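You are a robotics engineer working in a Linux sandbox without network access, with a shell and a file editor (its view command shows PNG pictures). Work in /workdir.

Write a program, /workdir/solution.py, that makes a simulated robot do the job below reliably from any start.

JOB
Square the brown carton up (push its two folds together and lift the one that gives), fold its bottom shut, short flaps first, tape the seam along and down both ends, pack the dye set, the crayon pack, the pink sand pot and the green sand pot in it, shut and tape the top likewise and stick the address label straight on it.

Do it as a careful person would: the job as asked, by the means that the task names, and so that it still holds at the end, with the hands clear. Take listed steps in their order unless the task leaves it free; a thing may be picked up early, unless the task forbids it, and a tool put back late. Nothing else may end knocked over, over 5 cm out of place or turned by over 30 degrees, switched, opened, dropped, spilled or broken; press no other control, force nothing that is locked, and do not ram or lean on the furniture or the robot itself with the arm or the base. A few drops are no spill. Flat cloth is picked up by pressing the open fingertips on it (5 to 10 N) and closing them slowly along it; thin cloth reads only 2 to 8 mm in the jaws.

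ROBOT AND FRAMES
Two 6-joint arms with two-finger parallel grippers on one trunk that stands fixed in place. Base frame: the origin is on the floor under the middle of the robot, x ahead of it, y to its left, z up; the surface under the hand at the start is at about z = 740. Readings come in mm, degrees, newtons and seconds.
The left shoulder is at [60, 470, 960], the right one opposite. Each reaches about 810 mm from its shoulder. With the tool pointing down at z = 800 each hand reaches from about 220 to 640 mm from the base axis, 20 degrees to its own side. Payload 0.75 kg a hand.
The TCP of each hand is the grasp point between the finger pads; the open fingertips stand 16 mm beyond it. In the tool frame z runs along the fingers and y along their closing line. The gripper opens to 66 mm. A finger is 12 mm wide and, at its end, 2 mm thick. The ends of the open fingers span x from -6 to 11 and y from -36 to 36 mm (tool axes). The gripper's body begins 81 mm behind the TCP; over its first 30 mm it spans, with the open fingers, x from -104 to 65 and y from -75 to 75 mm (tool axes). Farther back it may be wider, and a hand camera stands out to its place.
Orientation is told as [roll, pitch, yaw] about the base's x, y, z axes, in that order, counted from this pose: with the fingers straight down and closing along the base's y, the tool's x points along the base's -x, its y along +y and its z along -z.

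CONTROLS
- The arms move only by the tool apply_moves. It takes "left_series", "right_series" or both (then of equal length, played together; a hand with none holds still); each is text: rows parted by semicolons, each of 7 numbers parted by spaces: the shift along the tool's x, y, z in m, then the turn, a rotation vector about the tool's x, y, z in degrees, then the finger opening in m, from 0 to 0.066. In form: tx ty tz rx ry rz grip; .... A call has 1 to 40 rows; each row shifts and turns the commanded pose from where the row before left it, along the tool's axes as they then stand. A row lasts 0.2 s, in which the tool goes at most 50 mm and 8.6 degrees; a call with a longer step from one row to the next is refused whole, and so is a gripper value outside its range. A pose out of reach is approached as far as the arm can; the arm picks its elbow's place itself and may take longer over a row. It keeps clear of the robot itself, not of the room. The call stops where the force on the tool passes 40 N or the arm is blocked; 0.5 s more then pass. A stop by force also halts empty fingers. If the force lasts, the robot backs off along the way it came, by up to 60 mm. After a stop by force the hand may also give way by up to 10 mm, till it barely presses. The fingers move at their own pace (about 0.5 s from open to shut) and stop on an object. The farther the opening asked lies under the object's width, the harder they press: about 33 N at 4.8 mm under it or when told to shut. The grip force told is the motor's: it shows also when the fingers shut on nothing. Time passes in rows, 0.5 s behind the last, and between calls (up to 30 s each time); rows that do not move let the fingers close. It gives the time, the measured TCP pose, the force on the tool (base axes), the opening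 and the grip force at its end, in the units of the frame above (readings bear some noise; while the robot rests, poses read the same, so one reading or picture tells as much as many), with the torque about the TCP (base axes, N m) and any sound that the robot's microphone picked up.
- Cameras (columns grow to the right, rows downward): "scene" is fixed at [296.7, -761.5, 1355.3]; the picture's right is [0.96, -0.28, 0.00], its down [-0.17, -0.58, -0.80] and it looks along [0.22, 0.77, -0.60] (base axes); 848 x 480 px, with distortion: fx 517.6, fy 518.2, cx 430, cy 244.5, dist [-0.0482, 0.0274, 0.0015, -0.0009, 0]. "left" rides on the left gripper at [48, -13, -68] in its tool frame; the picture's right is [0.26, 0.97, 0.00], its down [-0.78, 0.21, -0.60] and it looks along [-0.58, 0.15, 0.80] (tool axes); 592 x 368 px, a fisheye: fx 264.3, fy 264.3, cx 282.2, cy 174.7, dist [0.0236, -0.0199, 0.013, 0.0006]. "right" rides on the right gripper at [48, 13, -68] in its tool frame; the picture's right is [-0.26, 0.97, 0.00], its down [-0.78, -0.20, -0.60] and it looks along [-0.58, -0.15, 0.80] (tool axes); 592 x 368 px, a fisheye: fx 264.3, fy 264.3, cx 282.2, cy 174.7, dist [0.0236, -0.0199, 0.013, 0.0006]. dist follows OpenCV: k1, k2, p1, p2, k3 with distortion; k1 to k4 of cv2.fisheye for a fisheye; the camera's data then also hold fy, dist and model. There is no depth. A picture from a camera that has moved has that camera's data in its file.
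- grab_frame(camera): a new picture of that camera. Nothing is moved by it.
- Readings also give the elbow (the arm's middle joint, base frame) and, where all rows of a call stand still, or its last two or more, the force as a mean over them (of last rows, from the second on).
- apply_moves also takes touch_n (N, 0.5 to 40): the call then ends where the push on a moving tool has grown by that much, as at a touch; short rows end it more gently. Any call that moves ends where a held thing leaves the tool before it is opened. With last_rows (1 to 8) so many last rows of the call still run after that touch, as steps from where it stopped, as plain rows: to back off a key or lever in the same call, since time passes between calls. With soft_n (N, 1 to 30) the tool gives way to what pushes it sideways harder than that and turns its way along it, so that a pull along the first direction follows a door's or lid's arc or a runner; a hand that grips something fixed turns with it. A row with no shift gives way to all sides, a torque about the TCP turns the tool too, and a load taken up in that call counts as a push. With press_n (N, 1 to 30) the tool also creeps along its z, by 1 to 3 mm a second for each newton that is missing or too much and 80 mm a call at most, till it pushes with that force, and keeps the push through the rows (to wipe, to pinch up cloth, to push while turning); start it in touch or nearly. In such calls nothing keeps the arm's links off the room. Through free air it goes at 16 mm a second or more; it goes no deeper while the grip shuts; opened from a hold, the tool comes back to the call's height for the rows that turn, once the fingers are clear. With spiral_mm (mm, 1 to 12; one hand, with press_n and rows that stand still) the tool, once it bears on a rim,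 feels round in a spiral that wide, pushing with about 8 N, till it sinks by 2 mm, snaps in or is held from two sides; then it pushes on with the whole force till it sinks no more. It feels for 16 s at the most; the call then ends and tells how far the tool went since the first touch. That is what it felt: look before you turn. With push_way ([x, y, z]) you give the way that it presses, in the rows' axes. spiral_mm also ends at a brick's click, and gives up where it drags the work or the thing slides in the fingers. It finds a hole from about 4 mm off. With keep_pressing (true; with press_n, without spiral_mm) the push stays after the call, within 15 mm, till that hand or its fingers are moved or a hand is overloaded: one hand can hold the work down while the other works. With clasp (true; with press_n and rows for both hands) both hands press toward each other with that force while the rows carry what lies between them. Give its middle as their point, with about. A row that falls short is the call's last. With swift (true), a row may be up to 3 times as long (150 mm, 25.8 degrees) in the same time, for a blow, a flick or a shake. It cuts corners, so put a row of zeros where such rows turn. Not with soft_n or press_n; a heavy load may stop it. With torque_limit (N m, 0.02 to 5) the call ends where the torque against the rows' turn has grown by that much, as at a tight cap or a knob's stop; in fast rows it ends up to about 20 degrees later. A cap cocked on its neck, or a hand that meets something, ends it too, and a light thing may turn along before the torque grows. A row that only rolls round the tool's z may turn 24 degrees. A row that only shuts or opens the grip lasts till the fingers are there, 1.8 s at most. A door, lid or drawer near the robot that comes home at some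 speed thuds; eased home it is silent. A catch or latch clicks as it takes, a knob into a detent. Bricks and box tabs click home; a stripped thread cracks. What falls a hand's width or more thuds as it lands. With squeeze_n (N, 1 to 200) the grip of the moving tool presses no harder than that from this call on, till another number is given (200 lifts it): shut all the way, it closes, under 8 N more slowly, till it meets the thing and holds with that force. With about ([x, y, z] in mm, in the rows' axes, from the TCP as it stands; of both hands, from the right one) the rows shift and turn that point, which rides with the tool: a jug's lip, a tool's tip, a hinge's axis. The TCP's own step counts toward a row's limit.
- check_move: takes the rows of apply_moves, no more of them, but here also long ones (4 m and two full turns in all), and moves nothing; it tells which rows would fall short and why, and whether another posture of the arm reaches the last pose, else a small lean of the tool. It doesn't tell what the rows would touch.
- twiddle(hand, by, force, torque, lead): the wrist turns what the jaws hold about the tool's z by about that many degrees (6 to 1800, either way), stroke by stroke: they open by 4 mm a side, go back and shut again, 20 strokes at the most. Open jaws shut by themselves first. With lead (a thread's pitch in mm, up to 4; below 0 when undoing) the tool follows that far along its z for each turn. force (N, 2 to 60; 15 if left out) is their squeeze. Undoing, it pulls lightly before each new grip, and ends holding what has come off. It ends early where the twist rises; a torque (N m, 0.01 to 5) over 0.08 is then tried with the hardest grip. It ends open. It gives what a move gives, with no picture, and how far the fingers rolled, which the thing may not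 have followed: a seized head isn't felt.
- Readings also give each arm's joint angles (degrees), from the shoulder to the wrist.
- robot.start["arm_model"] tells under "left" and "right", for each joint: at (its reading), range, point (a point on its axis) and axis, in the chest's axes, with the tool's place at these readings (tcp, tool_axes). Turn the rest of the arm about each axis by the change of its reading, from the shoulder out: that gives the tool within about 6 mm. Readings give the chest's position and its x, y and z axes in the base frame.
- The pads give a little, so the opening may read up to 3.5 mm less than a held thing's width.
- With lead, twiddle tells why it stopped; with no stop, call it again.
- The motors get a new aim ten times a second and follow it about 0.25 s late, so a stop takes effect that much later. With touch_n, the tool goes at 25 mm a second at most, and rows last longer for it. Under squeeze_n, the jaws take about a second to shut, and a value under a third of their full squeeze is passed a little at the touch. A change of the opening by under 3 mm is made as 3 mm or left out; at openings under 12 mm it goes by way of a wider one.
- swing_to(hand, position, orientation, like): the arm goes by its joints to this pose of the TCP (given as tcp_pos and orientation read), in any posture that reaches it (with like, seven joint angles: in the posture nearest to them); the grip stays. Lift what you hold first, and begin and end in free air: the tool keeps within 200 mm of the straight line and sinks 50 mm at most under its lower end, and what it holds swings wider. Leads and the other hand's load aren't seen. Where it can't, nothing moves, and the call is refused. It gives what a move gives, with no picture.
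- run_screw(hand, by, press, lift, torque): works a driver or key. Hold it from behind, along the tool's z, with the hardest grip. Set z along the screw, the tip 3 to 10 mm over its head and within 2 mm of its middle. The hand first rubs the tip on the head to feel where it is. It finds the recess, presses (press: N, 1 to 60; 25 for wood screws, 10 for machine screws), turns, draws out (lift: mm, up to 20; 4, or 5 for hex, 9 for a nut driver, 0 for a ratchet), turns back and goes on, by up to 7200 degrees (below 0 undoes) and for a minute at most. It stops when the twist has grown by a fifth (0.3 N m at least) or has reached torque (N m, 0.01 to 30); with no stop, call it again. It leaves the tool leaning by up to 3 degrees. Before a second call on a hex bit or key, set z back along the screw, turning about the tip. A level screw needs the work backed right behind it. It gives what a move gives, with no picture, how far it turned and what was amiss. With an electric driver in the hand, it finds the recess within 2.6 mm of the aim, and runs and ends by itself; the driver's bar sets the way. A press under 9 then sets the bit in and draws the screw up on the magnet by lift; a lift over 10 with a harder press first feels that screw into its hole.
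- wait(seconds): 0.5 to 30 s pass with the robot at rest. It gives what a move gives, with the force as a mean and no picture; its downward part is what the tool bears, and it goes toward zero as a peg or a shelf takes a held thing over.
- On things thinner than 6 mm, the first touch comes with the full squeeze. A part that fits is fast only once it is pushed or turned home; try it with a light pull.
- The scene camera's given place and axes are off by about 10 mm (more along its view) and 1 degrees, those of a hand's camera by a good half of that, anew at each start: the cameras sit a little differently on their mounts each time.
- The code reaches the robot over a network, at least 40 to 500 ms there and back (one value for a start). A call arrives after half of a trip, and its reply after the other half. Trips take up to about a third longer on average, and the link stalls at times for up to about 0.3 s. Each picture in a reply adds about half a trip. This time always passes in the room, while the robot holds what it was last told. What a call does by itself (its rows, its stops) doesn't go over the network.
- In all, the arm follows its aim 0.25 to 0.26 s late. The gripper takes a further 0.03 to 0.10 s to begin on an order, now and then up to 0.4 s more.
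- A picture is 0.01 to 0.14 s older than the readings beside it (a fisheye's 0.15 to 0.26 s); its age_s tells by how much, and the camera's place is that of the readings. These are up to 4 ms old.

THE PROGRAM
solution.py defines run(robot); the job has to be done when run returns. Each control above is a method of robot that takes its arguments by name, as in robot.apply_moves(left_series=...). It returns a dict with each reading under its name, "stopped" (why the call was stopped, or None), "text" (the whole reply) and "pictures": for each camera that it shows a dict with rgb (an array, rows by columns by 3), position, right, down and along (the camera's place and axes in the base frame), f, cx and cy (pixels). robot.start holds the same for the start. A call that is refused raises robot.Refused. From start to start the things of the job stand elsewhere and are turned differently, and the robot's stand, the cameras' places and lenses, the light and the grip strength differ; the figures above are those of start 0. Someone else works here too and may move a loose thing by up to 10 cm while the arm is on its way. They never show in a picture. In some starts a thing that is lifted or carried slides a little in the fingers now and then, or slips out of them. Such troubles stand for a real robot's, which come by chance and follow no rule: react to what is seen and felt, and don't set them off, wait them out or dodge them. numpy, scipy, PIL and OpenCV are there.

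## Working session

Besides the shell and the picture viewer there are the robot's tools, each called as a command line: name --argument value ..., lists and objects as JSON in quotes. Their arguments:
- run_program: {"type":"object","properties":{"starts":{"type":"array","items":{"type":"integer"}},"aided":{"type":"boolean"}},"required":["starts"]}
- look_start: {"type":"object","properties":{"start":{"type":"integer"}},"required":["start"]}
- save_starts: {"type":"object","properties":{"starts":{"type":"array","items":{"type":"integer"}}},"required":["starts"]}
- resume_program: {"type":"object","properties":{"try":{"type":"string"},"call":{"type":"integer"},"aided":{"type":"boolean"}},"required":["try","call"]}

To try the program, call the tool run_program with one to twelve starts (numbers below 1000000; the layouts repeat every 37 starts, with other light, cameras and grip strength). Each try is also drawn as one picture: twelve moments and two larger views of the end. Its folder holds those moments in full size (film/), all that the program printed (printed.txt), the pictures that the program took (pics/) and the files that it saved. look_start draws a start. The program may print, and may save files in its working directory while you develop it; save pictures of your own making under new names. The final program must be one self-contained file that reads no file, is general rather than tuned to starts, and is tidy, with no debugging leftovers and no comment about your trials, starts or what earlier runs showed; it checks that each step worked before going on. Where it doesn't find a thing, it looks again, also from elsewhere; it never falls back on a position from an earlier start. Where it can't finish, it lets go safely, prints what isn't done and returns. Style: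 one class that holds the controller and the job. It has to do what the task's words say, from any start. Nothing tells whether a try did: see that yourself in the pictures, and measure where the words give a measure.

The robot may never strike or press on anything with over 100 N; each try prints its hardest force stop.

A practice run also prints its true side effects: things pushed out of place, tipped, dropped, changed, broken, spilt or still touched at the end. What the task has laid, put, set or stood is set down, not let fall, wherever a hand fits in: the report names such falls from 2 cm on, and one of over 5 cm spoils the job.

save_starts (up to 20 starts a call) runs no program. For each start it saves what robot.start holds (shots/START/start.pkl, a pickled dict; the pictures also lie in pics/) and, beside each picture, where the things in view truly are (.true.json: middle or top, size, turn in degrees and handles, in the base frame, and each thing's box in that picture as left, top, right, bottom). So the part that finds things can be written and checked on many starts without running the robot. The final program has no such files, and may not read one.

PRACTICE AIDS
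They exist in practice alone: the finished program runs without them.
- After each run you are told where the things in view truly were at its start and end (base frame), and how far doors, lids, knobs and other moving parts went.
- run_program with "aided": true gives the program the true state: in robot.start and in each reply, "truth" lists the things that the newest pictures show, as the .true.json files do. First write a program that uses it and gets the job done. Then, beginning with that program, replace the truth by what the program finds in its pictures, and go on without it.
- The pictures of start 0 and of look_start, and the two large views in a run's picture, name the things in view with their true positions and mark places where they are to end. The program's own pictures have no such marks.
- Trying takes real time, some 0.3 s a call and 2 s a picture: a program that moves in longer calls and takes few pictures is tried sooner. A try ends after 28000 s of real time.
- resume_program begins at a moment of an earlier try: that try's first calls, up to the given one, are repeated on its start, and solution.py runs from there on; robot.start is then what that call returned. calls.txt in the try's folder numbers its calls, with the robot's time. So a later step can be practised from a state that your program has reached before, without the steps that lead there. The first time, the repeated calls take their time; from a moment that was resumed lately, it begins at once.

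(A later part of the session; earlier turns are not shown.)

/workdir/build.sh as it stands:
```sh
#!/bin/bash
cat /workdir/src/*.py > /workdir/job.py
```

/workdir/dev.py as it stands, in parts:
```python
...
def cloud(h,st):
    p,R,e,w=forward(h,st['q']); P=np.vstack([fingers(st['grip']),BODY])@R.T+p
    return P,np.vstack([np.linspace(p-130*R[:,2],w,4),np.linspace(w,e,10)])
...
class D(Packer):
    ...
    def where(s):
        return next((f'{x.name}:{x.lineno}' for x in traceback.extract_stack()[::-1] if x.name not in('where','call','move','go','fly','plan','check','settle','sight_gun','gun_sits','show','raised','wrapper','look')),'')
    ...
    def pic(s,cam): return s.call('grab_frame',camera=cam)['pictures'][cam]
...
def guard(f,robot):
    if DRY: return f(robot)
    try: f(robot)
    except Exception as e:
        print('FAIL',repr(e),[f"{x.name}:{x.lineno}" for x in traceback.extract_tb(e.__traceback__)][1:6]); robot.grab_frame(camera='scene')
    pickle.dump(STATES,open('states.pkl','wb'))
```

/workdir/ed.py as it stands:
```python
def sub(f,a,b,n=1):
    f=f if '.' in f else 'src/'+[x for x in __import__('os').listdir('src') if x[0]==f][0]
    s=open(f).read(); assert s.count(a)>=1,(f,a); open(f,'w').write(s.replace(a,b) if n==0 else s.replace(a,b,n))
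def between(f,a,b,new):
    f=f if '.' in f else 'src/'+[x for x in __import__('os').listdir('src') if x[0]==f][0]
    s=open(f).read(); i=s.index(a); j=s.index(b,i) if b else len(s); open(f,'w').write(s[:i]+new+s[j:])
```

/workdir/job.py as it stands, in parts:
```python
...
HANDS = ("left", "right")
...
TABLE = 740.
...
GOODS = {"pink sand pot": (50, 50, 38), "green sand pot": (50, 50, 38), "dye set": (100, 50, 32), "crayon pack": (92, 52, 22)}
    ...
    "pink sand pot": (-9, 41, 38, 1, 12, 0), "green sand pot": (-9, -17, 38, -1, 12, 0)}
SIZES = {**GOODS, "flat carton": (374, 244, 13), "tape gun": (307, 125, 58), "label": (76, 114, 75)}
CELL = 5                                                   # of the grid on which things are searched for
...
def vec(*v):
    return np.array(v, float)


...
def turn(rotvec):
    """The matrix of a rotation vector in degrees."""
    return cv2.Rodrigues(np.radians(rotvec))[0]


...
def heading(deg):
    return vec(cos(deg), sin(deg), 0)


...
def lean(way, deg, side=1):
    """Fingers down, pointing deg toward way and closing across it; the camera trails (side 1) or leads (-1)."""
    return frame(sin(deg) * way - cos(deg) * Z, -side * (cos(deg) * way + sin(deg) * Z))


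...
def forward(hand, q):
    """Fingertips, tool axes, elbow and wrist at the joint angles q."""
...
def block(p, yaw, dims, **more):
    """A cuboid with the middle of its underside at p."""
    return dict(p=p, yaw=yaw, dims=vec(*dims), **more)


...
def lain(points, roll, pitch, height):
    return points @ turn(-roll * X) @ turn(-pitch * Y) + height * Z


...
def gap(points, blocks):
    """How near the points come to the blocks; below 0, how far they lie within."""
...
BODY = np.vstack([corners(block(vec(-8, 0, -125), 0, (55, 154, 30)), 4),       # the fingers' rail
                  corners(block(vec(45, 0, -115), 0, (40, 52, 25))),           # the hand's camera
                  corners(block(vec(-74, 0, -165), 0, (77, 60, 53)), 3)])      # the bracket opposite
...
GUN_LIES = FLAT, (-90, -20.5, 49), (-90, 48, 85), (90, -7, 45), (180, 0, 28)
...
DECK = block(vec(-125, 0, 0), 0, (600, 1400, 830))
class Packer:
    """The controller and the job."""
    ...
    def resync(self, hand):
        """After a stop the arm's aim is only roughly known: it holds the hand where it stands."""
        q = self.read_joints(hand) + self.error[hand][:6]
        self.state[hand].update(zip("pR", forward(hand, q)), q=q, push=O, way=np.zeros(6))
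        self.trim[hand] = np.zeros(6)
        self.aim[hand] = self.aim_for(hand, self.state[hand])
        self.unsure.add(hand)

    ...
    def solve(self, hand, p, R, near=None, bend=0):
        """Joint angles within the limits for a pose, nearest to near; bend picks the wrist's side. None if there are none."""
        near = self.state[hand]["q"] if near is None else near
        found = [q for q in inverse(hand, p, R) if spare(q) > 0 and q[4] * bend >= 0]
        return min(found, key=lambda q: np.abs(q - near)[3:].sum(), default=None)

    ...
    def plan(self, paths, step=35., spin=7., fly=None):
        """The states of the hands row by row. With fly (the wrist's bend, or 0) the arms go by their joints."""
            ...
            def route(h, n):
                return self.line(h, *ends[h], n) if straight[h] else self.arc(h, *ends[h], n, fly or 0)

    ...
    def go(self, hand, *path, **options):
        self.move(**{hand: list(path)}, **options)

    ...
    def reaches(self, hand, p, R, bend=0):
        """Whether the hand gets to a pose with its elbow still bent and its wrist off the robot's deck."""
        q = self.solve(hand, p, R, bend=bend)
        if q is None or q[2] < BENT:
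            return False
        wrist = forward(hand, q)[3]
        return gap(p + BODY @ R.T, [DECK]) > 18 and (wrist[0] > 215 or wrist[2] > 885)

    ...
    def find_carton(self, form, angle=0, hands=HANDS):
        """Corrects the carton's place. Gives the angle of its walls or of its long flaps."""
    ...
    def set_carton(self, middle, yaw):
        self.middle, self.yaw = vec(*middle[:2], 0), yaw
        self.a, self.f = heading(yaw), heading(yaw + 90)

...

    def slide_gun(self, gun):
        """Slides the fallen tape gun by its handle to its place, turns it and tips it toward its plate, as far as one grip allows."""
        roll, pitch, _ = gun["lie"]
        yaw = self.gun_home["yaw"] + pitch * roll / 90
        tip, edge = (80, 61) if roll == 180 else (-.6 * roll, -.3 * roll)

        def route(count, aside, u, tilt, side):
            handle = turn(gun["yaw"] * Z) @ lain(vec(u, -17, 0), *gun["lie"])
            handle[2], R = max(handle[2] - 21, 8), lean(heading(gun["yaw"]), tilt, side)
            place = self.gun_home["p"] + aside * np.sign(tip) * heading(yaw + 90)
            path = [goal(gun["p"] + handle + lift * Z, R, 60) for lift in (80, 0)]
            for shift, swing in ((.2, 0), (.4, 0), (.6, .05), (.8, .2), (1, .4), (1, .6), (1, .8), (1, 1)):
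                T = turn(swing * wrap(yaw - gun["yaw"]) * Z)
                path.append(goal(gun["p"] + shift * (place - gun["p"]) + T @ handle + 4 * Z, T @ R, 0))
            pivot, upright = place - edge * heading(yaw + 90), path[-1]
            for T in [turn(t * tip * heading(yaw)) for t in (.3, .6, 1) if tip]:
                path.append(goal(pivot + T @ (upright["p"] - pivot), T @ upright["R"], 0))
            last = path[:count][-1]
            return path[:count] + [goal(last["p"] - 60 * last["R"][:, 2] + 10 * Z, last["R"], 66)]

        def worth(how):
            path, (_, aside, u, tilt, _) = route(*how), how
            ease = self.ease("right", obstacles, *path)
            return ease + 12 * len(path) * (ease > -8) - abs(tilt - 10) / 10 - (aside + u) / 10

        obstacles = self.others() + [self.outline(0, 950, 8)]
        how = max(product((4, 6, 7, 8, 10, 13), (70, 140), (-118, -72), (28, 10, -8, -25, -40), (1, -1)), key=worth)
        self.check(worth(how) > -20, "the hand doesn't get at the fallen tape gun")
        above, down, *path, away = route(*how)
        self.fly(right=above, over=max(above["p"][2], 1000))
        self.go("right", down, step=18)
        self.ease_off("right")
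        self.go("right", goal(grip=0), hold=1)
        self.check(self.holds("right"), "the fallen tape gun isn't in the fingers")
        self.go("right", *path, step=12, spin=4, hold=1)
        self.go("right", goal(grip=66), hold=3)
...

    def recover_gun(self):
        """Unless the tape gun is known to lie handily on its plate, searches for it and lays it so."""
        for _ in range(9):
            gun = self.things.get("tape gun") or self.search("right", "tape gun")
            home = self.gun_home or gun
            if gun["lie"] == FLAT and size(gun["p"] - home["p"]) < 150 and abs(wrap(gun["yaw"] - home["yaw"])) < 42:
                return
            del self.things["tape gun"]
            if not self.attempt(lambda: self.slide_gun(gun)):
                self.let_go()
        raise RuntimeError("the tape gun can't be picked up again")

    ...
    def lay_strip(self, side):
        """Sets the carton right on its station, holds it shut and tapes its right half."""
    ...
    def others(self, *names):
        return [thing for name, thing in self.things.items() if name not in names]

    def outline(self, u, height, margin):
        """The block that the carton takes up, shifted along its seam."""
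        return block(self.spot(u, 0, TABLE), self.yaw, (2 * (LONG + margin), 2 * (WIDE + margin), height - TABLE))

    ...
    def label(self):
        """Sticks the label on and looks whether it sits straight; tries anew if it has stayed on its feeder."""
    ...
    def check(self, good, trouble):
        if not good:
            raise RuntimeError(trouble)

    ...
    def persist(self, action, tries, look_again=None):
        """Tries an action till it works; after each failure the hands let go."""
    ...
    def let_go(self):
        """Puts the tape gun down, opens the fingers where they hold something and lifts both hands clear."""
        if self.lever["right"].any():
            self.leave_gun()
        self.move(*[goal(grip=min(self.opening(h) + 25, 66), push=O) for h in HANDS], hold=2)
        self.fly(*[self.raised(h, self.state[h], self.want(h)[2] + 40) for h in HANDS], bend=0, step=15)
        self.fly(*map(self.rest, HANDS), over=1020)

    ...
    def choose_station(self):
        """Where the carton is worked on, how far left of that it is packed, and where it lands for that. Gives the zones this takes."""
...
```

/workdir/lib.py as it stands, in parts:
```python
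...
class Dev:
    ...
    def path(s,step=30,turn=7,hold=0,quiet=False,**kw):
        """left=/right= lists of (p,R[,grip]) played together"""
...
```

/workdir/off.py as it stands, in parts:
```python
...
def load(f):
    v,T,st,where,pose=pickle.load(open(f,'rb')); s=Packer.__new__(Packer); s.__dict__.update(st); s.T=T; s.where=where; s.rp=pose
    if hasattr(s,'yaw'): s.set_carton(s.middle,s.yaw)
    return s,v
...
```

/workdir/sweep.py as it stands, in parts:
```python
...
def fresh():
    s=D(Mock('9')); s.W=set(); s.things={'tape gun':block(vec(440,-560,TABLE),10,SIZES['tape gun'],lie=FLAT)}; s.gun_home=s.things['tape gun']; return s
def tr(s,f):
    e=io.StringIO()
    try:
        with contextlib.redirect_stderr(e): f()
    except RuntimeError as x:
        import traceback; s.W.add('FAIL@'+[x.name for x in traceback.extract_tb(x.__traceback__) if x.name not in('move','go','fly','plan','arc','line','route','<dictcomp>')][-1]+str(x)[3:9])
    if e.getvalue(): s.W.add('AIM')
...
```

View /workdir/v/a.png

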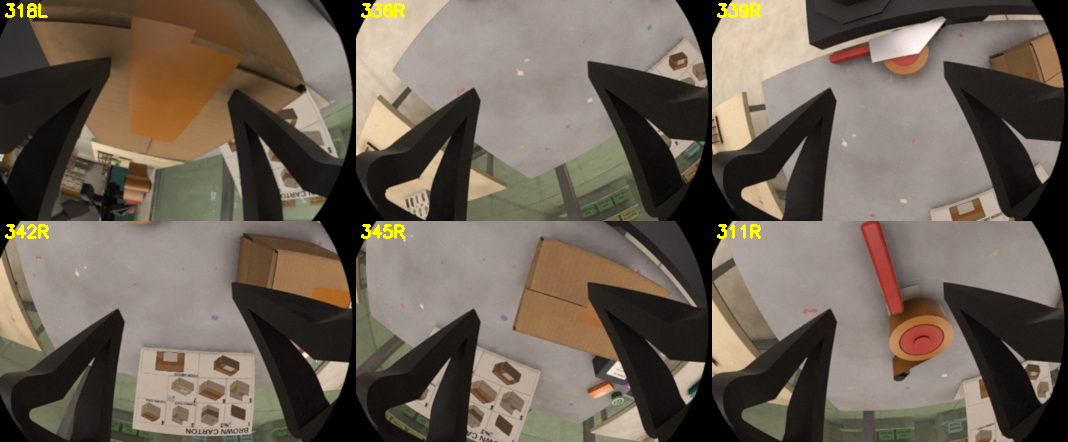

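```bash
cd /workdir && export OMP_NUM_THREADS=1 && cat > g418.py <<'EOF'
import sys,os; sys.path.insert(0,'/workdir')
from sweep import *
err,grey,T,edges,gun=pickle.load(open('st/418.pkl','rb'))
s=fresh(); s.gun_home=T['tape gun']; s.things={}; s.set_carton(vec(342,-50),-78)
handle=turn(gun['yaw']*Z)@lain(vec(-118,-17,0),*gun['lie']); print(handle)
for u in(-118,-72):
  for tilt,side in product((28,10,-8,-25,-40),(1,-1)):
    o=f'{u} {tilt} {side}:'
    for roll in (0,-15,-25):
        h=turn(gun['yaw']*Z)@lain(vec(u,-17,0),*gun['lie']); h[2]=max(h[2]-21,8); w=heading(gun['yaw']); R=turn(-roll*w)@lean(w,tilt,side)
        for lift in (0,80):
            p=gun['p']+h+lift*Z; q=s.solve('right',p,R,bend=1); qq=s.solve('right',p,R,bend=-1)
            o+=f" | {'None' if q is None else np.round(q[1:]).astype(int)}{'' if qq is None else 'u'} g{gap(p+BODY@R.T,[DECK]):.0f}" if lift==0 else ' ok' if s.reaches('right',p,R,1) else ' no'
    print(o)
EOF
DRY=1 python3 g418.py
```

```text
[ -21.1 -117.3   28. ]
-118 28 1: | [  19  143   26   43 -163]u g-39 ok | [  23  136   14   52 -141]u g10 ok | [  27  130    9   59 -129]u g18 ok
-118 28 -1: | [ 19 143  26  43  17]u g-40 ok | [ 23 136  14  52  39]u g3 ok | [ 27 130   9  59  51]u g11 ok
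-118 10 1: | [  10  152   18   26 -146]u g8 ok | [  16  143    2   39 -121] g25 ok | [  21  137   -3   49 -113] g33 ok
-118 10 -1: | [ 10 152  18  26  34]u g5 ok | [ 16 143   2  39  59] g22 ok | [ 21 137  -3  49  67] g30 ok
-118 -8 1: | [  6 159 -32  14 -79]u g7 ok | [ 13 148 -22  33 -87]u g24 ok | [ 19 141 -19  44 -88]u g33 ok
-118 -8 -1: | [  6 159 -32  14 101]u g9 ok | [ 13 148 -22  33  93]u g26 ok | [ 19 141 -19  44  92]u g35 ok
-118 -25 1: | [ 12 161 -74  26 -17]u g-35 ok | [ 17 151 -45  37 -51]u g7 ok | [ 22 144 -36  45 -62]u g15 ok
-118 -25 -1: | [ 12 161 -74  26 163]u g-35 ok | [ 17 151 -45  37 129]u g13 ok | [ 22 144 -36  45 118]u g22 ok
-118 -40 1: | [ 23 158 -73  40   2] g-35 ok | [ 25 150 -54  45 -29]u g-18 ok | [ 28 144 -46  51 -43]u g-6 ok
-118 -40 -1: | Noneu g-35 ok | [ 25 150 -54  45 151]u g-16 ok | [ 28 144 -46  51 137]u g5 ok
-72 28 1: | [  17  150   34   38 -164]u g-38 ok | [  21  142   20   47 -139]u g10 ok | [  25  136   15   55 -127]u g18 ok
-72 28 -1: | [ 17 150  34  38  16]u g-38 ok | [ 21 142  20  47  41]u g3 ok | [ 25 136  15  55  53]u g11 ok
-72 10 1: | [   7  157   25   22 -140]u g8 ok | [  14  147    7   37 -116] g25 ok | [  20  140    3   47 -108] g33 ok
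-72 10 -1: | [  7 157  25  22  40]u g5 ok | [ 14 147   7  37  64] g22 ok | [ 20 140   3  47  72] g31 ok
-72 -8 1: | [  5 161 -32  15 -64]u g7 ok | [ 12 150 -16  33 -80]u g24 ok | [ 18 143 -13  44 -83]u g33 ok
-72 -8 -1: | [  5 161 -32  15 116]u g9 ok | [ 12 150 -16  33 100]u g26 ok | [ 18 143 -13  44  97]u g35 ok
-72 -25 1: | [ 12 159 -58  29 -17]u g-34 ok | [ 17 150 -35  39 -48]u g7 ok | [ 22 143 -27  48 -60]u g16 ok
-72 -25 -1: | [ 12 159 -58  29 163]u g-33 ok | [ 17 150 -35  39 132]u g13 ok | [ 22 143 -27  48 120]u g22 ok
-72 -40 1: | [ 23 155 -56  41  -3] g-33 ok | [ 25 147 -42  48 -30]u g-17 ok | [ 29 142 -35  54 -44]u g-4 ok
-72 -40 -1: | Noneu g-33 ok | [ 25 147 -42  48 150]u g-15 ok | [ 29 142 -35  54 136]u g5 ok
```

```bash
cd /workdir && export OMP_NUM_THREADS=1 && cat > gmap.py <<'EOF'
"""which fallen tape guns near the front edge are brought home (dry)"""
import sys,os; sys.path.insert(0,'/workdir')
from sweep import *
err,grey,T,edges,gun0=pickle.load(open('st/418.pkl','rb'))
def one(a):
    x,y,yaw,k=a; s=fresh(); s.gun_home=T['tape gun']; s.things={}; s.set_carton(vec(350,-50),-82)
    gun=block(vec(x,y,TABLE),yaw,SIZES['tape gun'],lie=GUN_LIES[k]); s.check=lambda g,t:Packer.check(s,g,t); got=[]; go=s.go
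    def spy(h,*path,**o):
        if o.get('spin')==4: got.append(len(path)+2)
        return go(h,*path,**o)
    s.go=spy; t=time.process_time()
    with contextlib.redirect_stdout(io.StringIO()): s.let_go(); s.W=set(); tr(s,lambda:s.slide_gun(gun))
    return (str(got[0]) if got else '-')+''.join(sorted({'F' if w.startswith('FAIL@') and got else 'D' if 'DECK' in w else 'A' if w=='AIM' else 's' if 'SING' in w else '' for w in s.W}))
if __name__=='__main__':
    P=Pool(2); YAWS=(30,60,88,120,150)
    for k in (4,0,1,3):
        print('lie',GUN_LIES[k])
        for x in (215,236,260,290):
            R=P.map(one,[(x,y,yaw,k) for y in (-330,-446,-560) for yaw in YAWS]); print(x,' | '.join(' '.join('%3s'%r for r in R[i:i+5]) for i in (0,5,10)),flush=True)
EOF
time DRY=1 python3 gmap.py
python3 - <<'EOF'
from ed import *
sub('h','''        def route(count, aside, u, tilt, side):
            handle = turn(gun["yaw"] * Z) @ lain(vec(u, -17, 0), *gun["lie"])
            handle[2], R = max(handle[2] - 21, 8), lean(heading(gun["yaw"]), tilt, side)
''','''        def route(count, cant, aside, u, tilt, side):
            along, handle = heading(gun["yaw"]), turn(gun["yaw"] * Z) @ lain(vec(u, -17, 0), *gun["lie"])
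            handle[2], R = max(handle[2] - 21, 8 + abs(cant) / 2), turn(cant * along) @ lean(along, tilt, side)
''')
sub('h','''            path, (_, aside, u, tilt, _) = route(*how), how
''','''            path, (_, cant, aside, u, tilt, _) = route(*how), how
''')
sub('h','- abs(tilt - 10) / 10 - (aside + u) / 10\n','- abs(tilt - 10) / 10 - (aside + u) / 10 - abs(cant) / 3\n')
sub('h','''        obstacles = self.others() + [self.outline(0, 950, 8)]
        how = max(product((4, 6, 7, 8, 10, 13), (70, 140), (-118, -72), (28, 10, -8, -25, -40), (1, -1)), key=worth)
''','''        obstacles = self.others() + [self.outline(0, 950, 8), DECK]
        ways = [*product((4, 6, 7, 8, 10, 13), (0,)), *product((4,), (-26, -16, 16, 26))]      # a canted hand only draws it into the open
        how = max((way + hold for way in ways for hold in product((70, 140), (-118, -72), (28, 10, -8, -25, -40), (1, -1))), key=worth)
''')
EOF
bash build.sh; awk 'length>140' job.py; time DRY=1 python3 gmap.py
```

```text
lie (180, 0, 28)
215   -   -   -   8  13 |   -   -   -   8  13 |   -   -   -   8  10
236   -   -   -  13  13 |   -   -   -  13  13 |   -   -   -  13  10
260   -   -   -  13  13 |   -   -   -  13  13 |   -   -   -  13  10
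290  10  10  13  13  13 |  10  10  13  13  13 |  10  10  13  13 13s
lie (0, 0, 29)
215   -   -   -  10  10 |   -   -   -  10  10 |   -   -   -  10  10
236   -   -   -  10  10 |   -   -   -  10  10 |   -   -   -  10  10
260 10D  10  10  10  10 | 10D  10  10  10  10 | 10D  10  10  10  10
290 10D  10  10  10  10 | 10D  10  10  10  10 | 10D  10  10  10  10
lie (-90, -20.5, 49)
215   -   -   -  13  13 |   -   -   -  13  13 |   -   -   -  13  13
236   - 13D 13D  13  13 | 13D 13D 13D  13  13 | 13D 13D 13D  13  13
260 13D 13D  13  13  13 | 13D 13D  13  13  13 | 13D 13D  13  13  13
290 13D  13  13  13  13 | 13D  13  13  13  13 | 13D  13  13  13  13
lie (90, -7, 45)
215   -   -   -  10  10 |   -   -   -  10  10 |   -   -   -  10  10
236   -   -   -  13  10 |   -   -   -  13  10 |   -   -   -  10  10
260 13D   -   -  13  13 | 13D   -   -  13 13s | 13D   -   -  13  10
290  13  13  13  13  13 |  13  13  13  13  13 |  13  13  13  13 13s
lie (180, 0, 28)
215   -   -   -   8  13 |   -   -   -   8  13 |   -   -   -   8  10
236   -   -  4D  13  13 |   -   -  4D  13  13 |   -   -  4D  13  10
260   -  4D   4  13  13 |   -  4D   4  13  13 |   -  4D   4  13  10
290  10  10  13  13  13 |  10  10  13  13  13 |  10  10  13  13 13s
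lie (0, 0, 29)
215   -   -   4  10  10 |   -   -   4  10  10 |   -   -   4  10  10
236   -  4D   4  10  10 |   -  4D   4  10  10 |   -  4D   4  10  10
260 10D  10  10  10  10 | 10D  10  10  10  10 | 10D  10  10  10  10
290  10  10  10  10  10 |  10  10  10  10  10 |  10  10  10  10  10
lie (-90, -20.5, 49)
215   -   -  4D  13  13 |   -   -  4D  13  13 |   -   -  4D  13  13
236   -   -   4  13  13 |   -   -   4  13  13 |   -   -   4  13  13
260   -   4  13  13  13 |   -   4  13  13  13 |   -   4  13  13  13
290  13  13  13  13  13 |  13  13  13  13  13 |  13  13  13  13  13
lie (90, -7, 45)
215   -   -  4D  10  10 |   -   -  4D  10  10 |   -   -  4D  10  10
236   -   -   4  13  10 |   -   -   4  13  10 |   -   -   4  10  10
260  4D   4   4  13  13 |  4D   4   4  13 13s | 10D   4   4  13  10
290  13  13  13  13  13 |  13  13  13  13  13 |  13  13  13  13 13s
real	1m25.304s
user	2m39.917s
sys	0m0.381s

real	1m56.210s
user	3m42.139s
sys	0m0.329s
```

```bash
cd /workdir && export OMP_NUM_THREADS=1 && cat > g418b.py <<'EOF'
from gmap import *
import dev
s=fresh(); s.gun_home=T['tape gun']; s.things={}; s.set_carton(vec(342,-50),-78); plan=s.plan
def spy(*a,**k):
    S=plan(*a,**k)
    if 'right' in S: print(s.where(),'deck gap %.0f'%min(gap(cloud('right',x)[0],[DECK]) for x in S['right']),'wrist',forward('right',S['right'][-1]['q'])[3],'q',S['right'][-1]['q'],S['right'][-1]['p'],S['right'][-1]['R'][:,2]*100)
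    return S
s.let_go(); s.plan=spy; s.slide_gun(gun0)
EOF
DRY=1 python3 g418b.py
cat > solution.py <<'EOF'
import sys; sys.path.insert(0,'/workdir')
from dev import *
def edge(r):
    s=D(r); s.error,s.grey,s.things,s.edges,_=pickle.load(open('/workdir/st/418.pkl','rb'))
    for h in HANDS: s.resync(h)
    label,s.flat=s.things['label'],s.things.pop('flat carton')
    s.things['feeder']=block(label['p']+26*heading(label['yaw']+90),label['yaw'],(120,118,74))
    s.choose_station()
    for n in GOODS: del s.things[n]
    s.gun_home=s.things.pop('tape gun'); s.pic('scene')
    s.recover_gun(); s.pic('scene')
    s.persist(lambda: s.lay_strip('bottom'), 8, s.recover_gun); s.recover_gun(); s.find_carton('bottom'); s.pic('scene')
def run(robot): guard(edge,robot)
EOF
```

```text
spy:6 deck gap 273 wrist [ 381.2 -330.  1215.2] q [ 23.6  -1.2 100.   -2.1  76.6  23.9] [ 400. -330. 1000.] [  8.7  -0.  -99.6]
spy:6 deck gap 26 wrist [ 306.8 -604.6 1032.2] q [-28.6   3.9 134.1  -2.3  69.7  67.1] [ 214.9 -563.8  841. ] [-42.5  18.9 -88.5]
spy:6 deck gap 10 wrist [ 306.8 -604.6  952.2] q [-28.6  19.  136.   -2.7  52.7  67.9] [ 214.9 -563.8  761. ] [-42.5  18.9 -88.5]
spy:6 deck gap 37 wrist [ 306.8 -604.6  952.2] q [-28.6  19.  136.   -2.7  52.7  67.9] [ 214.9 -563.8  761. ] [-42.5  18.9 -88.5]
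spy:6 deck gap 48 wrist [ 368.5 -638.8  956.2] q [-28.7  25.6 120.4  -2.5  61.7  67.4] [ 276.6 -598.1  765. ] [-42.5  18.9 -88.5]
spy:6 deck gap 69 wrist [ 368.5 -638.8  956.2] q [-28.7  25.6 120.4  -2.5  61.7  67.4] [ 276.6 -598.1  765. ] [-42.5  18.9 -88.5]
spy:6 deck gap 75 wrist [ 394.  -650.2 1019.3] q [-28.3  19.8 112.6  -2.1  75.2  67. ] [ 302.1 -609.4  828.1] [-42.5  18.9 -88.5]
```

resume_program --try "108_start418" --call 288 --aided true

```text
start 418: the program ran to its end; ended at 910 s after 131 calls; force stops 0; side effects: none; picture: runs/110_start418/film.png
truly, at the start (base frame, mm): brown carton middle [334.0, -193.0, 742.0], turned -57.0 degrees; dye set middle [315.0, 146.0, 756.0], turned 168.0 degrees; brown carton inside top [299.0, -216.0, 818.0], turned -57.0 degrees; crayon pack middle [511.0, 9.0, 751.0], turned -126.0 degrees; sand pot middle [311.0, 269.0, 759.0], turned 51.0 degrees; sand pot middle [278.0, 30.0, 759.0], turned 115.0 degrees; address label middle [442.0, 181.0, 815.0], turned -83.0 degrees; brown carton left wall middle [314.0, -163.0, 748.0], turned to 2.0 degrees (shut 90.0, open 0.0); brown carton back wall middle [416.0, -318.0, 751.0], turned to 178.0 degrees (shut 90.0, open 0.0); brown carton front top flap middle [406.0, -145.0, 742.0], turned to 0.0 degrees (shut 90.0, open 0.0); brown carton left top flap middle [383.0, -118.0, 748.0], turned to 0.0 degrees (shut 90.0, open 0.0); brown carton back top flap middle [488.0, -271.0, 751.0], turned to 0.0 degrees (shut 90.0, open 0.0); brown carton left bottom flap middle [246.0, -208.0, 748.0], turned to 0.0 degrees (shut 90.0, open 0.0); brown carton front bottom flap middle [262.0, -240.0, 742.0], turned to 0.0 degrees (shut 90.0,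 open 0.0); brown carton back bottom flap middle [344.0, -365.0, 751.0], turned to 0.0 degrees (shut 90.0, open 0.0); brown carton right wall middle [435.0, -347.0, 744.0], turned to 2.0 degrees (shut 90.0, open 0.0)
truly, at the end (base frame, mm): brown carton middle [419.0, -38.0, 864.0], turned 102.0 degrees; dye set middle [504.0, 340.0, 756.0], turned 164.0 degrees; brown carton inside top [344.0, -54.0, 906.0], turned 102.0 degrees; crayon pack middle [625.0, 261.0, 751.0], turned -20.0 degrees; sand pot middle [345.0, 317.0, 759.0], turned -166.0 degrees; sand pot middle [628.0, 361.0, 759.0], turned -136.0 degrees; address label middle [442.0, 181.0, 815.0], turned -83.0 degrees; brown carton right bottom flap middle [326.0, 21.0, 906.0], turned to 93.5 degrees (shut 90.0, open 0.0); brown carton right wall middle [319.0, 58.0, 864.0], turned to 87.4 degrees (shut 90.0, open 0.0); brown carton left bottom flap middle [360.0, -123.0, 908.0], turned to 90.7 degrees (shut 90.0, open 0.0); brown carton left wall middle [367.0, -160.0, 864.0], turned to 87.4 degrees (shut 90.0, open 0.0); brown carton back bottom flap middle [305.0, -56.0, 912.0], turned to 90.4 degrees (shut 90.0, open 0.0); brown carton front bottom flap middle [381.0, -46.0, 912.0], turned to 90.3 degrees (shut 90.0, open 0.0); brown carton back wall middle [267.0, -65.0, 864.0], turned to 92.6 degrees (shut 90.0, open 0.0); brown carton right top flap middle [319.0, 57.0, 782.0], turned to 1.0 degrees (shut 90.0, open 0.0); brown carton left top flap middle [367.0, -161.0, 782.0], turned to -0.8 degrees (shut 90.0, open 0.0)
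truly, parts that move: brown carton left wall turns from 90 (shut) to 0 (open) degrees: 2 at the start, 2 to 103.8 on the way, 87.4 at the end; brown carton back wall turns from 90 (shut) to 0 (open) degrees: 178 at the start, 76.2 to 178 on the way, 92.6 at the end; brown carton front top flap turns from 90 (shut) to 0 (open) degrees: 0 at the start, 0 to 3 on the way, 1.2 at the end; brown carton left top flap turns from 90 (shut) to 0 (open) degrees: 0 at the start, -1.8 to 0.3 on the way, -0.8 at the end; brown carton back top flap turns from 90 (shut) to 0 (open) degrees: 0 at the start, -1.1 to 2.8 on the way, -0.4 at the end; brown carton left bottom flap turns from 90 (shut) to 0 (open) degrees: 0 at the start, 0 to 148.2 on the way, 90.7 at the end; brown carton front bottom flap turns from 90 (shut) to 0 (open) degrees: 0 at the start, -1.5 to 90.4 on the way, 90.3 at the end; brown carton back bottom flap turns from 90 (shut) to 0 (open) degrees: 0 at the start, -11 to 90.4 on the way, 90.4 at the end
```

```bash
cd /workdir; cp job.py solution.py; ls runs/110_start418; cut -c1-170 runs/110_start418/log.txt | grep -v "search:\|look_at" | head -120
```

```text
005_right.pkl
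008_right.pkl
011_right.pkl
014_right.pkl
024_right.pkl
027_right.pkl
030_right.pkl
033_right.pkl
044_right.pkl
047_right.pkl
050_right.pkl
053_right.pkl
063_right.pkl
066_right.pkl
069_right.pkl
072_right.pkl
077_left.pkl
078_right.pkl
087_right.pkl
094_left.pkl
129_left.pkl
130_right.pkl
calls.txt
film
film.png
log.txt
pics
printed.txt
solution.py
states.pkl
STATION [350. -50.   0.] 50 80
   SEEN tape gun [ 237.  -444.5   87. ] err [ 5.  -9.5 -1. ] (180, 0, 28) tilt 176 -4/-0.31 -4/-0.31 -2/-0.16 -2/-0.16 13/0.69
[15|676] slide_gun:1061 r 330,-149,1050 e 0,1,-0 g66 F7  
[16|683] slide_gun:1061 r 213,-560,841 e -0,1,-0 g60 F3  
[17|685] slide_gun:1062 r 213,-560,761 e -1,2,0 g60 F4  
[18|686] slide_gun:1064 r 211,-559,761 e -3,3,0 g28 F11  
[19|688] slide_gun:1066 r 275,-595,765 e -1,1,-0 g25 F8  
[20|690] slide_gun:1067 r 274,-596,764 e -1,0,-1 g66 F3  
[21|692] slide_gun:1068 r 302,-608,827 e 2,-0,-1 g66 F4  
   SEEN tape gun [ 295.5 -469.    85. ] err [ 6.5  0.  -2. ] (180, 0, 28) tilt 176 -7/-0.40 -7/-0.40 -10/-0.44 -10/-0.44 19/0.56
[34|713] slide_gun:1061 r 329,-148,1050 e -1,2,0 g66 F7  
[35|718] slide_gun:1061 r 269,-583,830 e 1,2,2 g60 F3  
[36|719] slide_gun:1062 r 268,-583,748 e -0,2,-0 g60 F4  
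[37|721] slide_gun:1064 r 267,-583,747 e -2,2,-1 g22 F4  
[38|730] slide_gun:1066 r 267,-505,808 e -0,1,-0 g22 F6  
[39|732] slide_gun:1066 r 272,-538,817 e 0,0,-1 g22 F6  
[40|734] slide_gun:1067 r 273,-538,817 e 1,-0,-2 g66 F4  
[41|736] slide_gun:1068 r 288,-594,838 e -0,1,-1 g66 F6  
   SEEN tape gun [ 359. -560.   14.] err [ 6. -4. -1.] (-90, -20.5, 49) tilt 90 27/0.43 27/0.43 59/0.65 -8/-0.41 -8/-0.41
[54|756] slide_gun:1061 r 328,-150,1048 e -2,0,-2 g66 F7  
[55|760] slide_gun:1061 r 244,-588,827 e -2,-0,-1 g60 F3  
[56|762] slide_gun:1062 r 244,-589,747 e -2,-0,-1 g60 F3  
[57|763] slide_gun:1064 r 244,-589,746 e -2,-1,-2 g34 F5  
[58|769] slide_gun:1066 r 274,-612,767 e 0,1,-2 g34 F6  
[59|771] slide_gun:1067 r 275,-614,767 e 0,0,-2 g66 F4  
[60|772] slide_gun:1068 r 305,-651,812 e 1,1,-2 g66 F7  
   SEEN tape gun [ 404. -603.    4.] err [ 7. -5.  0.] (0, 0, 29) tilt 0 21/0.32 32/0.33 32/0.33 -8/-0.43 -8/-0.43
   CARTON bottom guess [350. -50. -82.] seen [347.  -54.  -79.5  -1. ] err [ 5.5 -3.5 -1.5] share 0.91 342,-50,864 y102 t90 bbf90 fbf90 lbf91 lw87 rbf94
[79|798] hold_shut:999 l 299,139,1033 e -1,-1,0 g66 F3   | 342,-50,864 y102 t90 bbf90 fbf90 lbf91 lw87 rbf94
[80|801] hold_shut:999 l 333,23,984 e 1,-1,2 g66 F6  
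[81|802] hold_shut:1000 l 330,26,977 e -2,1,-5 g66 F1  
[82|803] hold_shut:1000 l 334,24,987 e 2,-1,5 g66 F3  
[83|804] hold_shut:1000 l 333,26,981 e 0,2,-1 g66 F3  
[84|806] hold_shut:1001 l 331,27,916 e -2,2,-0 g65 F22   | 343,-53,864 y102 t90 bbf90 fbf90 lbf91 lw87 rbf94
[85|808] hover:751 r 301,-240,1033 e 1,-0,0 g66 F4  
[86|811] hover:751 r 290,-627,886 e 1,1,-2 g66 F1  
   SEEN tape gun [ 403.  -601.5    4. ] err [ 6.  -3.5  0. ] 0.75
[88|817] take_gun:1094 r 364,-620,817 e 1,1,-1 g46 F5  
[89|818] take_gun:1095 r 361,-620,746 e -2,1,-2 g46 F4  
[90|820] take_gun:1097 r 361,-621,746 e -1,1,-2 g22 F5  
[91|822] take_gun:1100 r 363,-620,811 e 1,1,-2 g22 F9  roller 611,70,-59 RO 174,-32,45 
[92|830] tape_half:1181 r 398,-430,818 e -0,1,-2 g22 F7  roller 198,5,-51 RO 182,-27,43  | 344,-53,864 y102 t90 bbf90 fbf90 lbf91 lw87 rbf94
[93|836] tape_half:1181 r 435,-413,1013 e 1,2,-5 g22 F8  roller 192,-28,50 RO 181,-35,47 
   LEVER [180.  -31.   42.5] 0.47  roller 192,-28,50 RO 181,-35,47
[95|839] tape_half:1185 l 330,27,916 e -2,2,0 g65 F25 r 426,-366,922 e 1,2,-2 g22 F2  roller 138,-6,-27 RO 180,-34,50 
[96|840] tape_half:1188 r 425,-367,921 e -1,1,-3 g22 F10  roller 138,-10,-29 RO 180,-34,52 
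[97|842] tape_half:1188 r 426,-369,923 e 0,-1,-1 g22 F10  roller 142,-10,-30 RO 180,-33,51 
[98|843] dab:1162 r 424,-360,924 e 0,-2,0 g22 F11  roller 133,-7,-26 RO 180,-35,50 
[99|844] dab:1162 r 422,-354,924 e -1,1,-0 g22 F11  roller 126,-10,-28 RO 180,-34,51 
[100|845] dab:1162 r 423,-354,924 e -0,-2,-0 g22 F11  roller 126,-8,-28 RO 180,-33,51 
[101|846] dab:1162 r 423,-354,923 e 1,-5,-0 g22 F12  roller 126,-7,-26 RO 180,-34,52 rip
[102|848] tape_half:1190 l 331,27,916 e -2,2,0 g65 F25 r 427,-375,1008 e 1,-3,-0 g22 F9  roller 155,-7,30 RO 180,-34,50 
[103|853] tape_half:1191 r 406,-262,1132 e 2,-11,5 g22 F9  roller 136,-4,50 RO 178,-35,51 
[104|855] tape_half:1193 r 400,-229,1113 e 2,-8,7 g22 F1  roller 103,-3,32 RO 177,-34,51 
[105|856] tape_half:1194 r 399,-222,1105 e 1,-1,-2 g22 F9  roller 99,-8,23 RO 177,-35,52 
[106|857] dab:1162 r 400,-221,1099 e 1,-0,-0 g22 F1  roller 97,-7,18 RO 176,-36,52 
[107|858] dab:1162 r 400,-222,1095 e 1,-1,-0 g22 F3  roller 99,-7,12 RO 178,-35,52 
[108|859] dab:1162 r 399,-221,1092 e 1,-1,-0 g22 F3  roller 96,-7,12 RO 176,-36,53 rip
[109|861] tape_half:1198 r 398,-192,1094 e 2,-2,1 g22 F4  roller 68,-2,12 RO 177,-37,53 rip
[110|863] tape_half:1198 r 398,-198,1074 e 1,-2,1 g22 F5  roller 39,-2,12 RO 177,-39,53 rip
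[111|864] tape_half:1198 r 394,-171,1073 e 2,-3,-0 g22 F6  roller 11,-0,12 RO 176,-39,52 rip
[112|866] tape_half:1198 r 388,-141,1073 e 2,-2,0 g22 F6  roller -19,-1,12 RO 176,-39,54 rip
[113|868] tape_half:1205 r 383,-144,1110 e -1,-3,-0 g22 F8  roller -17,-5,48 RO 177,-38,52 
[114|871] tape_half:1206 r 403,-221,1023 e 4,-1,4 g22 F5  roller -7,5,62 RO 182,-34,46 
[115|874] tape_half:1207 r 441,-427,1029 e 4,1,-7 g22 F7  roller 203,3,67 RO 182,-38,40 snap
[116|875] put_gun:1124 r 438,-414,1011 e 4,0,-7 g22 F7  roller 193,-21,47 RO 183,-37,41 
[117|881] put_gun:1124 r 405,-430,812 e 7,1,-8 g22 F9  roller 196,6,-76 RO 185,-25,26 
[118|888] put_gun:1126 r 386,-624,814 e 6,-3,-7 g22 F5  roller 601,101,-71 RO 179,-28,28 
[119|889] put_gun:1127 r 375,-623,784 e 6,0,-7 g22 F3  roller 598,90,-102 RO 179,-29,28 
[120|891] set_down:462 r 367,-622,746 e 6,2,-5 g22 F21  roller 598,82,-139 RO 179,-28,28  | 342,-53,864 y102 t90 bbf90 fbf90 lbf91 lw87 rbf94
[121|893] leave_gun:1137 r 366,-622,746 e 6,3,-5 g46 F3  roller 598,82,-139 RO 179,-29,28  | 343,-53,864 y102 t90 bbf90 fbf90 lbf91 lw87 rbf94
[122|895] leave_gun:1139 r 366,-628,894 e 5,-4,-6 g46 F4  
[123|897] lay_strip:1250 l 330,26,975 e -2,1,-0 g66 F4   | 343,-52,864 y102 t90 bbf90 fbf90 lbf91 lw87 rbf94
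   CARTON bottom guess [347.  -54.  -79.5] seen [348.5 -54.  -79.5   3.5] err [ 5.5 -2.5 -1.5] share 0.92 343,-52,864 y102 t90 bbf90 fbf90 lbf91 lw87 rbf94
```

View /workdir/runs/110_start418/film.png

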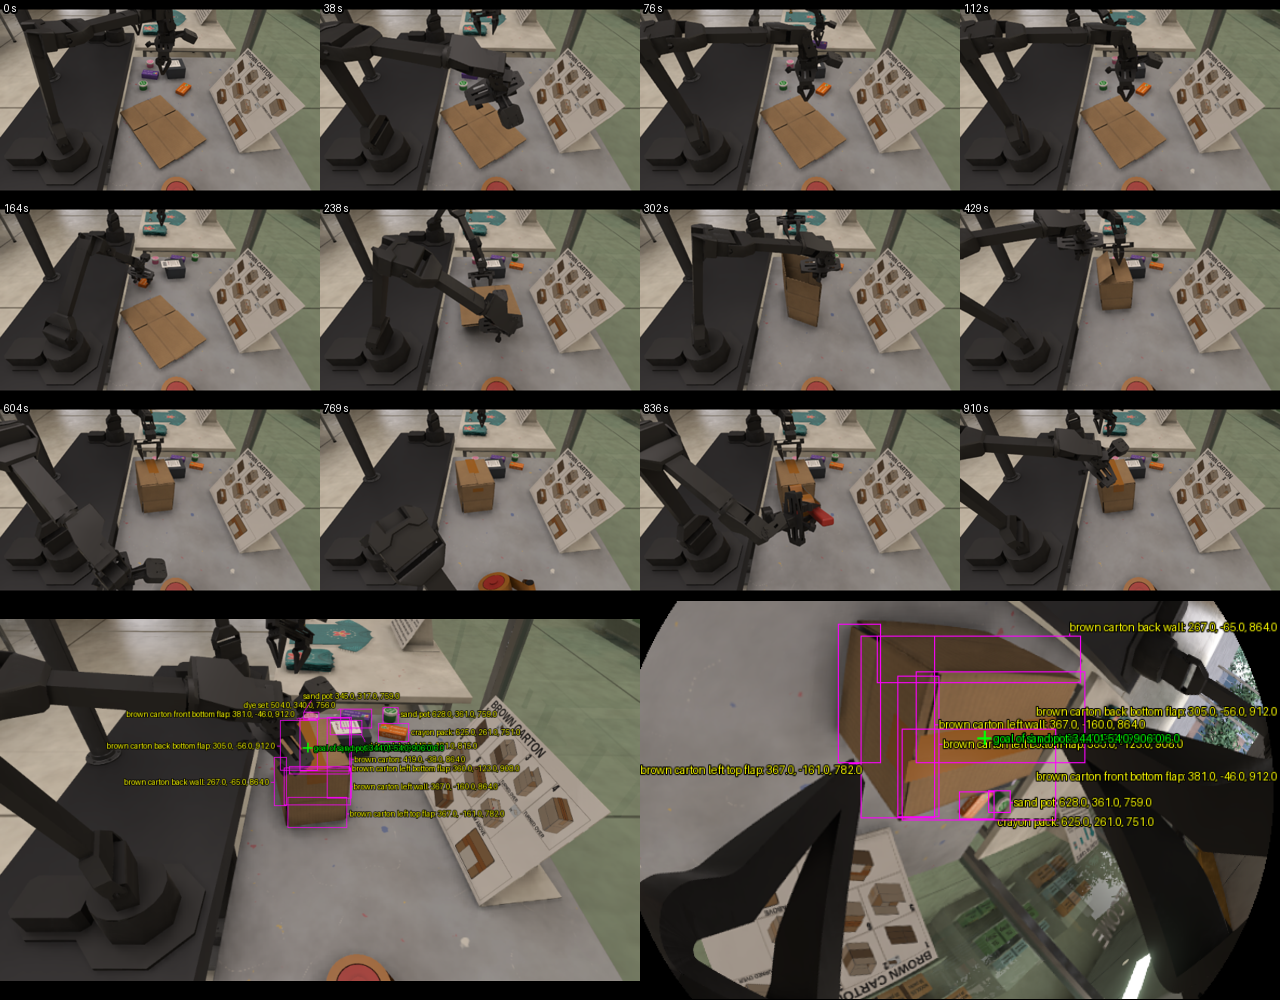

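```bash
cd /workdir && export OMP_NUM_THREADS=1 && cat > gmap2.py <<'EOF'
from gmap import *
import re,job
def old(a):
    src=open('final_108.py').read(); i=src.index('    def slide_gun'); j=src.index('    def recover_gun')
    ns=dict(vars(job)); exec('if 1:\n'+src[i:j],ns); new=Packer.slide_gun; Packer.slide_gun=ns['slide_gun']
    try: return one(a)
    finally: Packer.slide_gun=new
if __name__=='__main__':
    rg=np.random.default_rng(1); A=[(int(rg.uniform(280,520)),int(rg.uniform(-660,-300)),int(rg.uniform(-40,150)),int(rg.integers(5))) for _ in range(130)]
    P=Pool(2); N=P.map(one,A); from collections import Counter; print(Counter(N))
    B=[(a,n) for a,n in zip(A,N) if not n.startswith(('10','13')) or 'F' in n]
    for (a,n),o in zip(B,P.map(old,[a for a,_ in B])): print(a,'new',n,'old',o)
EOF
time DRY=1 python3 gmap2.py; bash build.sh; rm -rf src_111; cp -r src src_111; cp job.py solution.py; diff final_108.py solution.py
```

```text
Counter({'13': 107, '10': 23})
1037,1039c1037,1039
<         def route(count, aside, u, tilt, side):
<             handle = turn(gun["yaw"] * Z) @ lain(vec(u, -17, 0), *gun["lie"])
<             handle[2], R = max(handle[2] - 21, 8), lean(heading(gun["yaw"]), tilt, side)
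---
>         def route(count, cant, aside, u, tilt, side):
>             along, handle = heading(gun["yaw"]), turn(gun["yaw"] * Z) @ lain(vec(u, -17, 0), *gun["lie"])
>             handle[2], R = max(handle[2] - 21, 8 + abs(cant) / 2), turn(cant * along) @ lean(along, tilt, side)
1052c1052
<             path, (_, aside, u, tilt, _) = route(*how), how
---
>             path, (_, cant, aside, u, tilt, _) = route(*how), how
1054c1054
<             return ease + 12 * len(path) * (ease > -8) - abs(tilt - 10) / 10 - (aside + u) / 10
---
>             return ease + 12 * len(path) * (ease > -8) - abs(tilt - 10) / 10 - (aside + u) / 10 - abs(cant) / 3
1056,1057c1056,1058
<         obstacles = self.others() + [self.outline(0, 950, 8)]
<         how = max(product((4, 6, 7, 8, 10, 13), (70, 140), (-118, -72), (28, 10, -8, -25, -40), (1, -1)), key=worth)
---
>         obstacles = self.others() + [self.outline(0, 950, 8), DECK]
>         ways = [*product((4, 6, 7, 8, 10, 13), (0,)), *product((4,), (-26, -16, 16, 26))]      # a canted hand only draws it into the open
>         how = max((way + hold for way in ways for hold in product((70, 140), (-118, -72), (28, 10, -8, -25, -40), (1, -1))), key=worth)
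real	1m23.087s
user	2m43.302s
sys	0m0.203s
```

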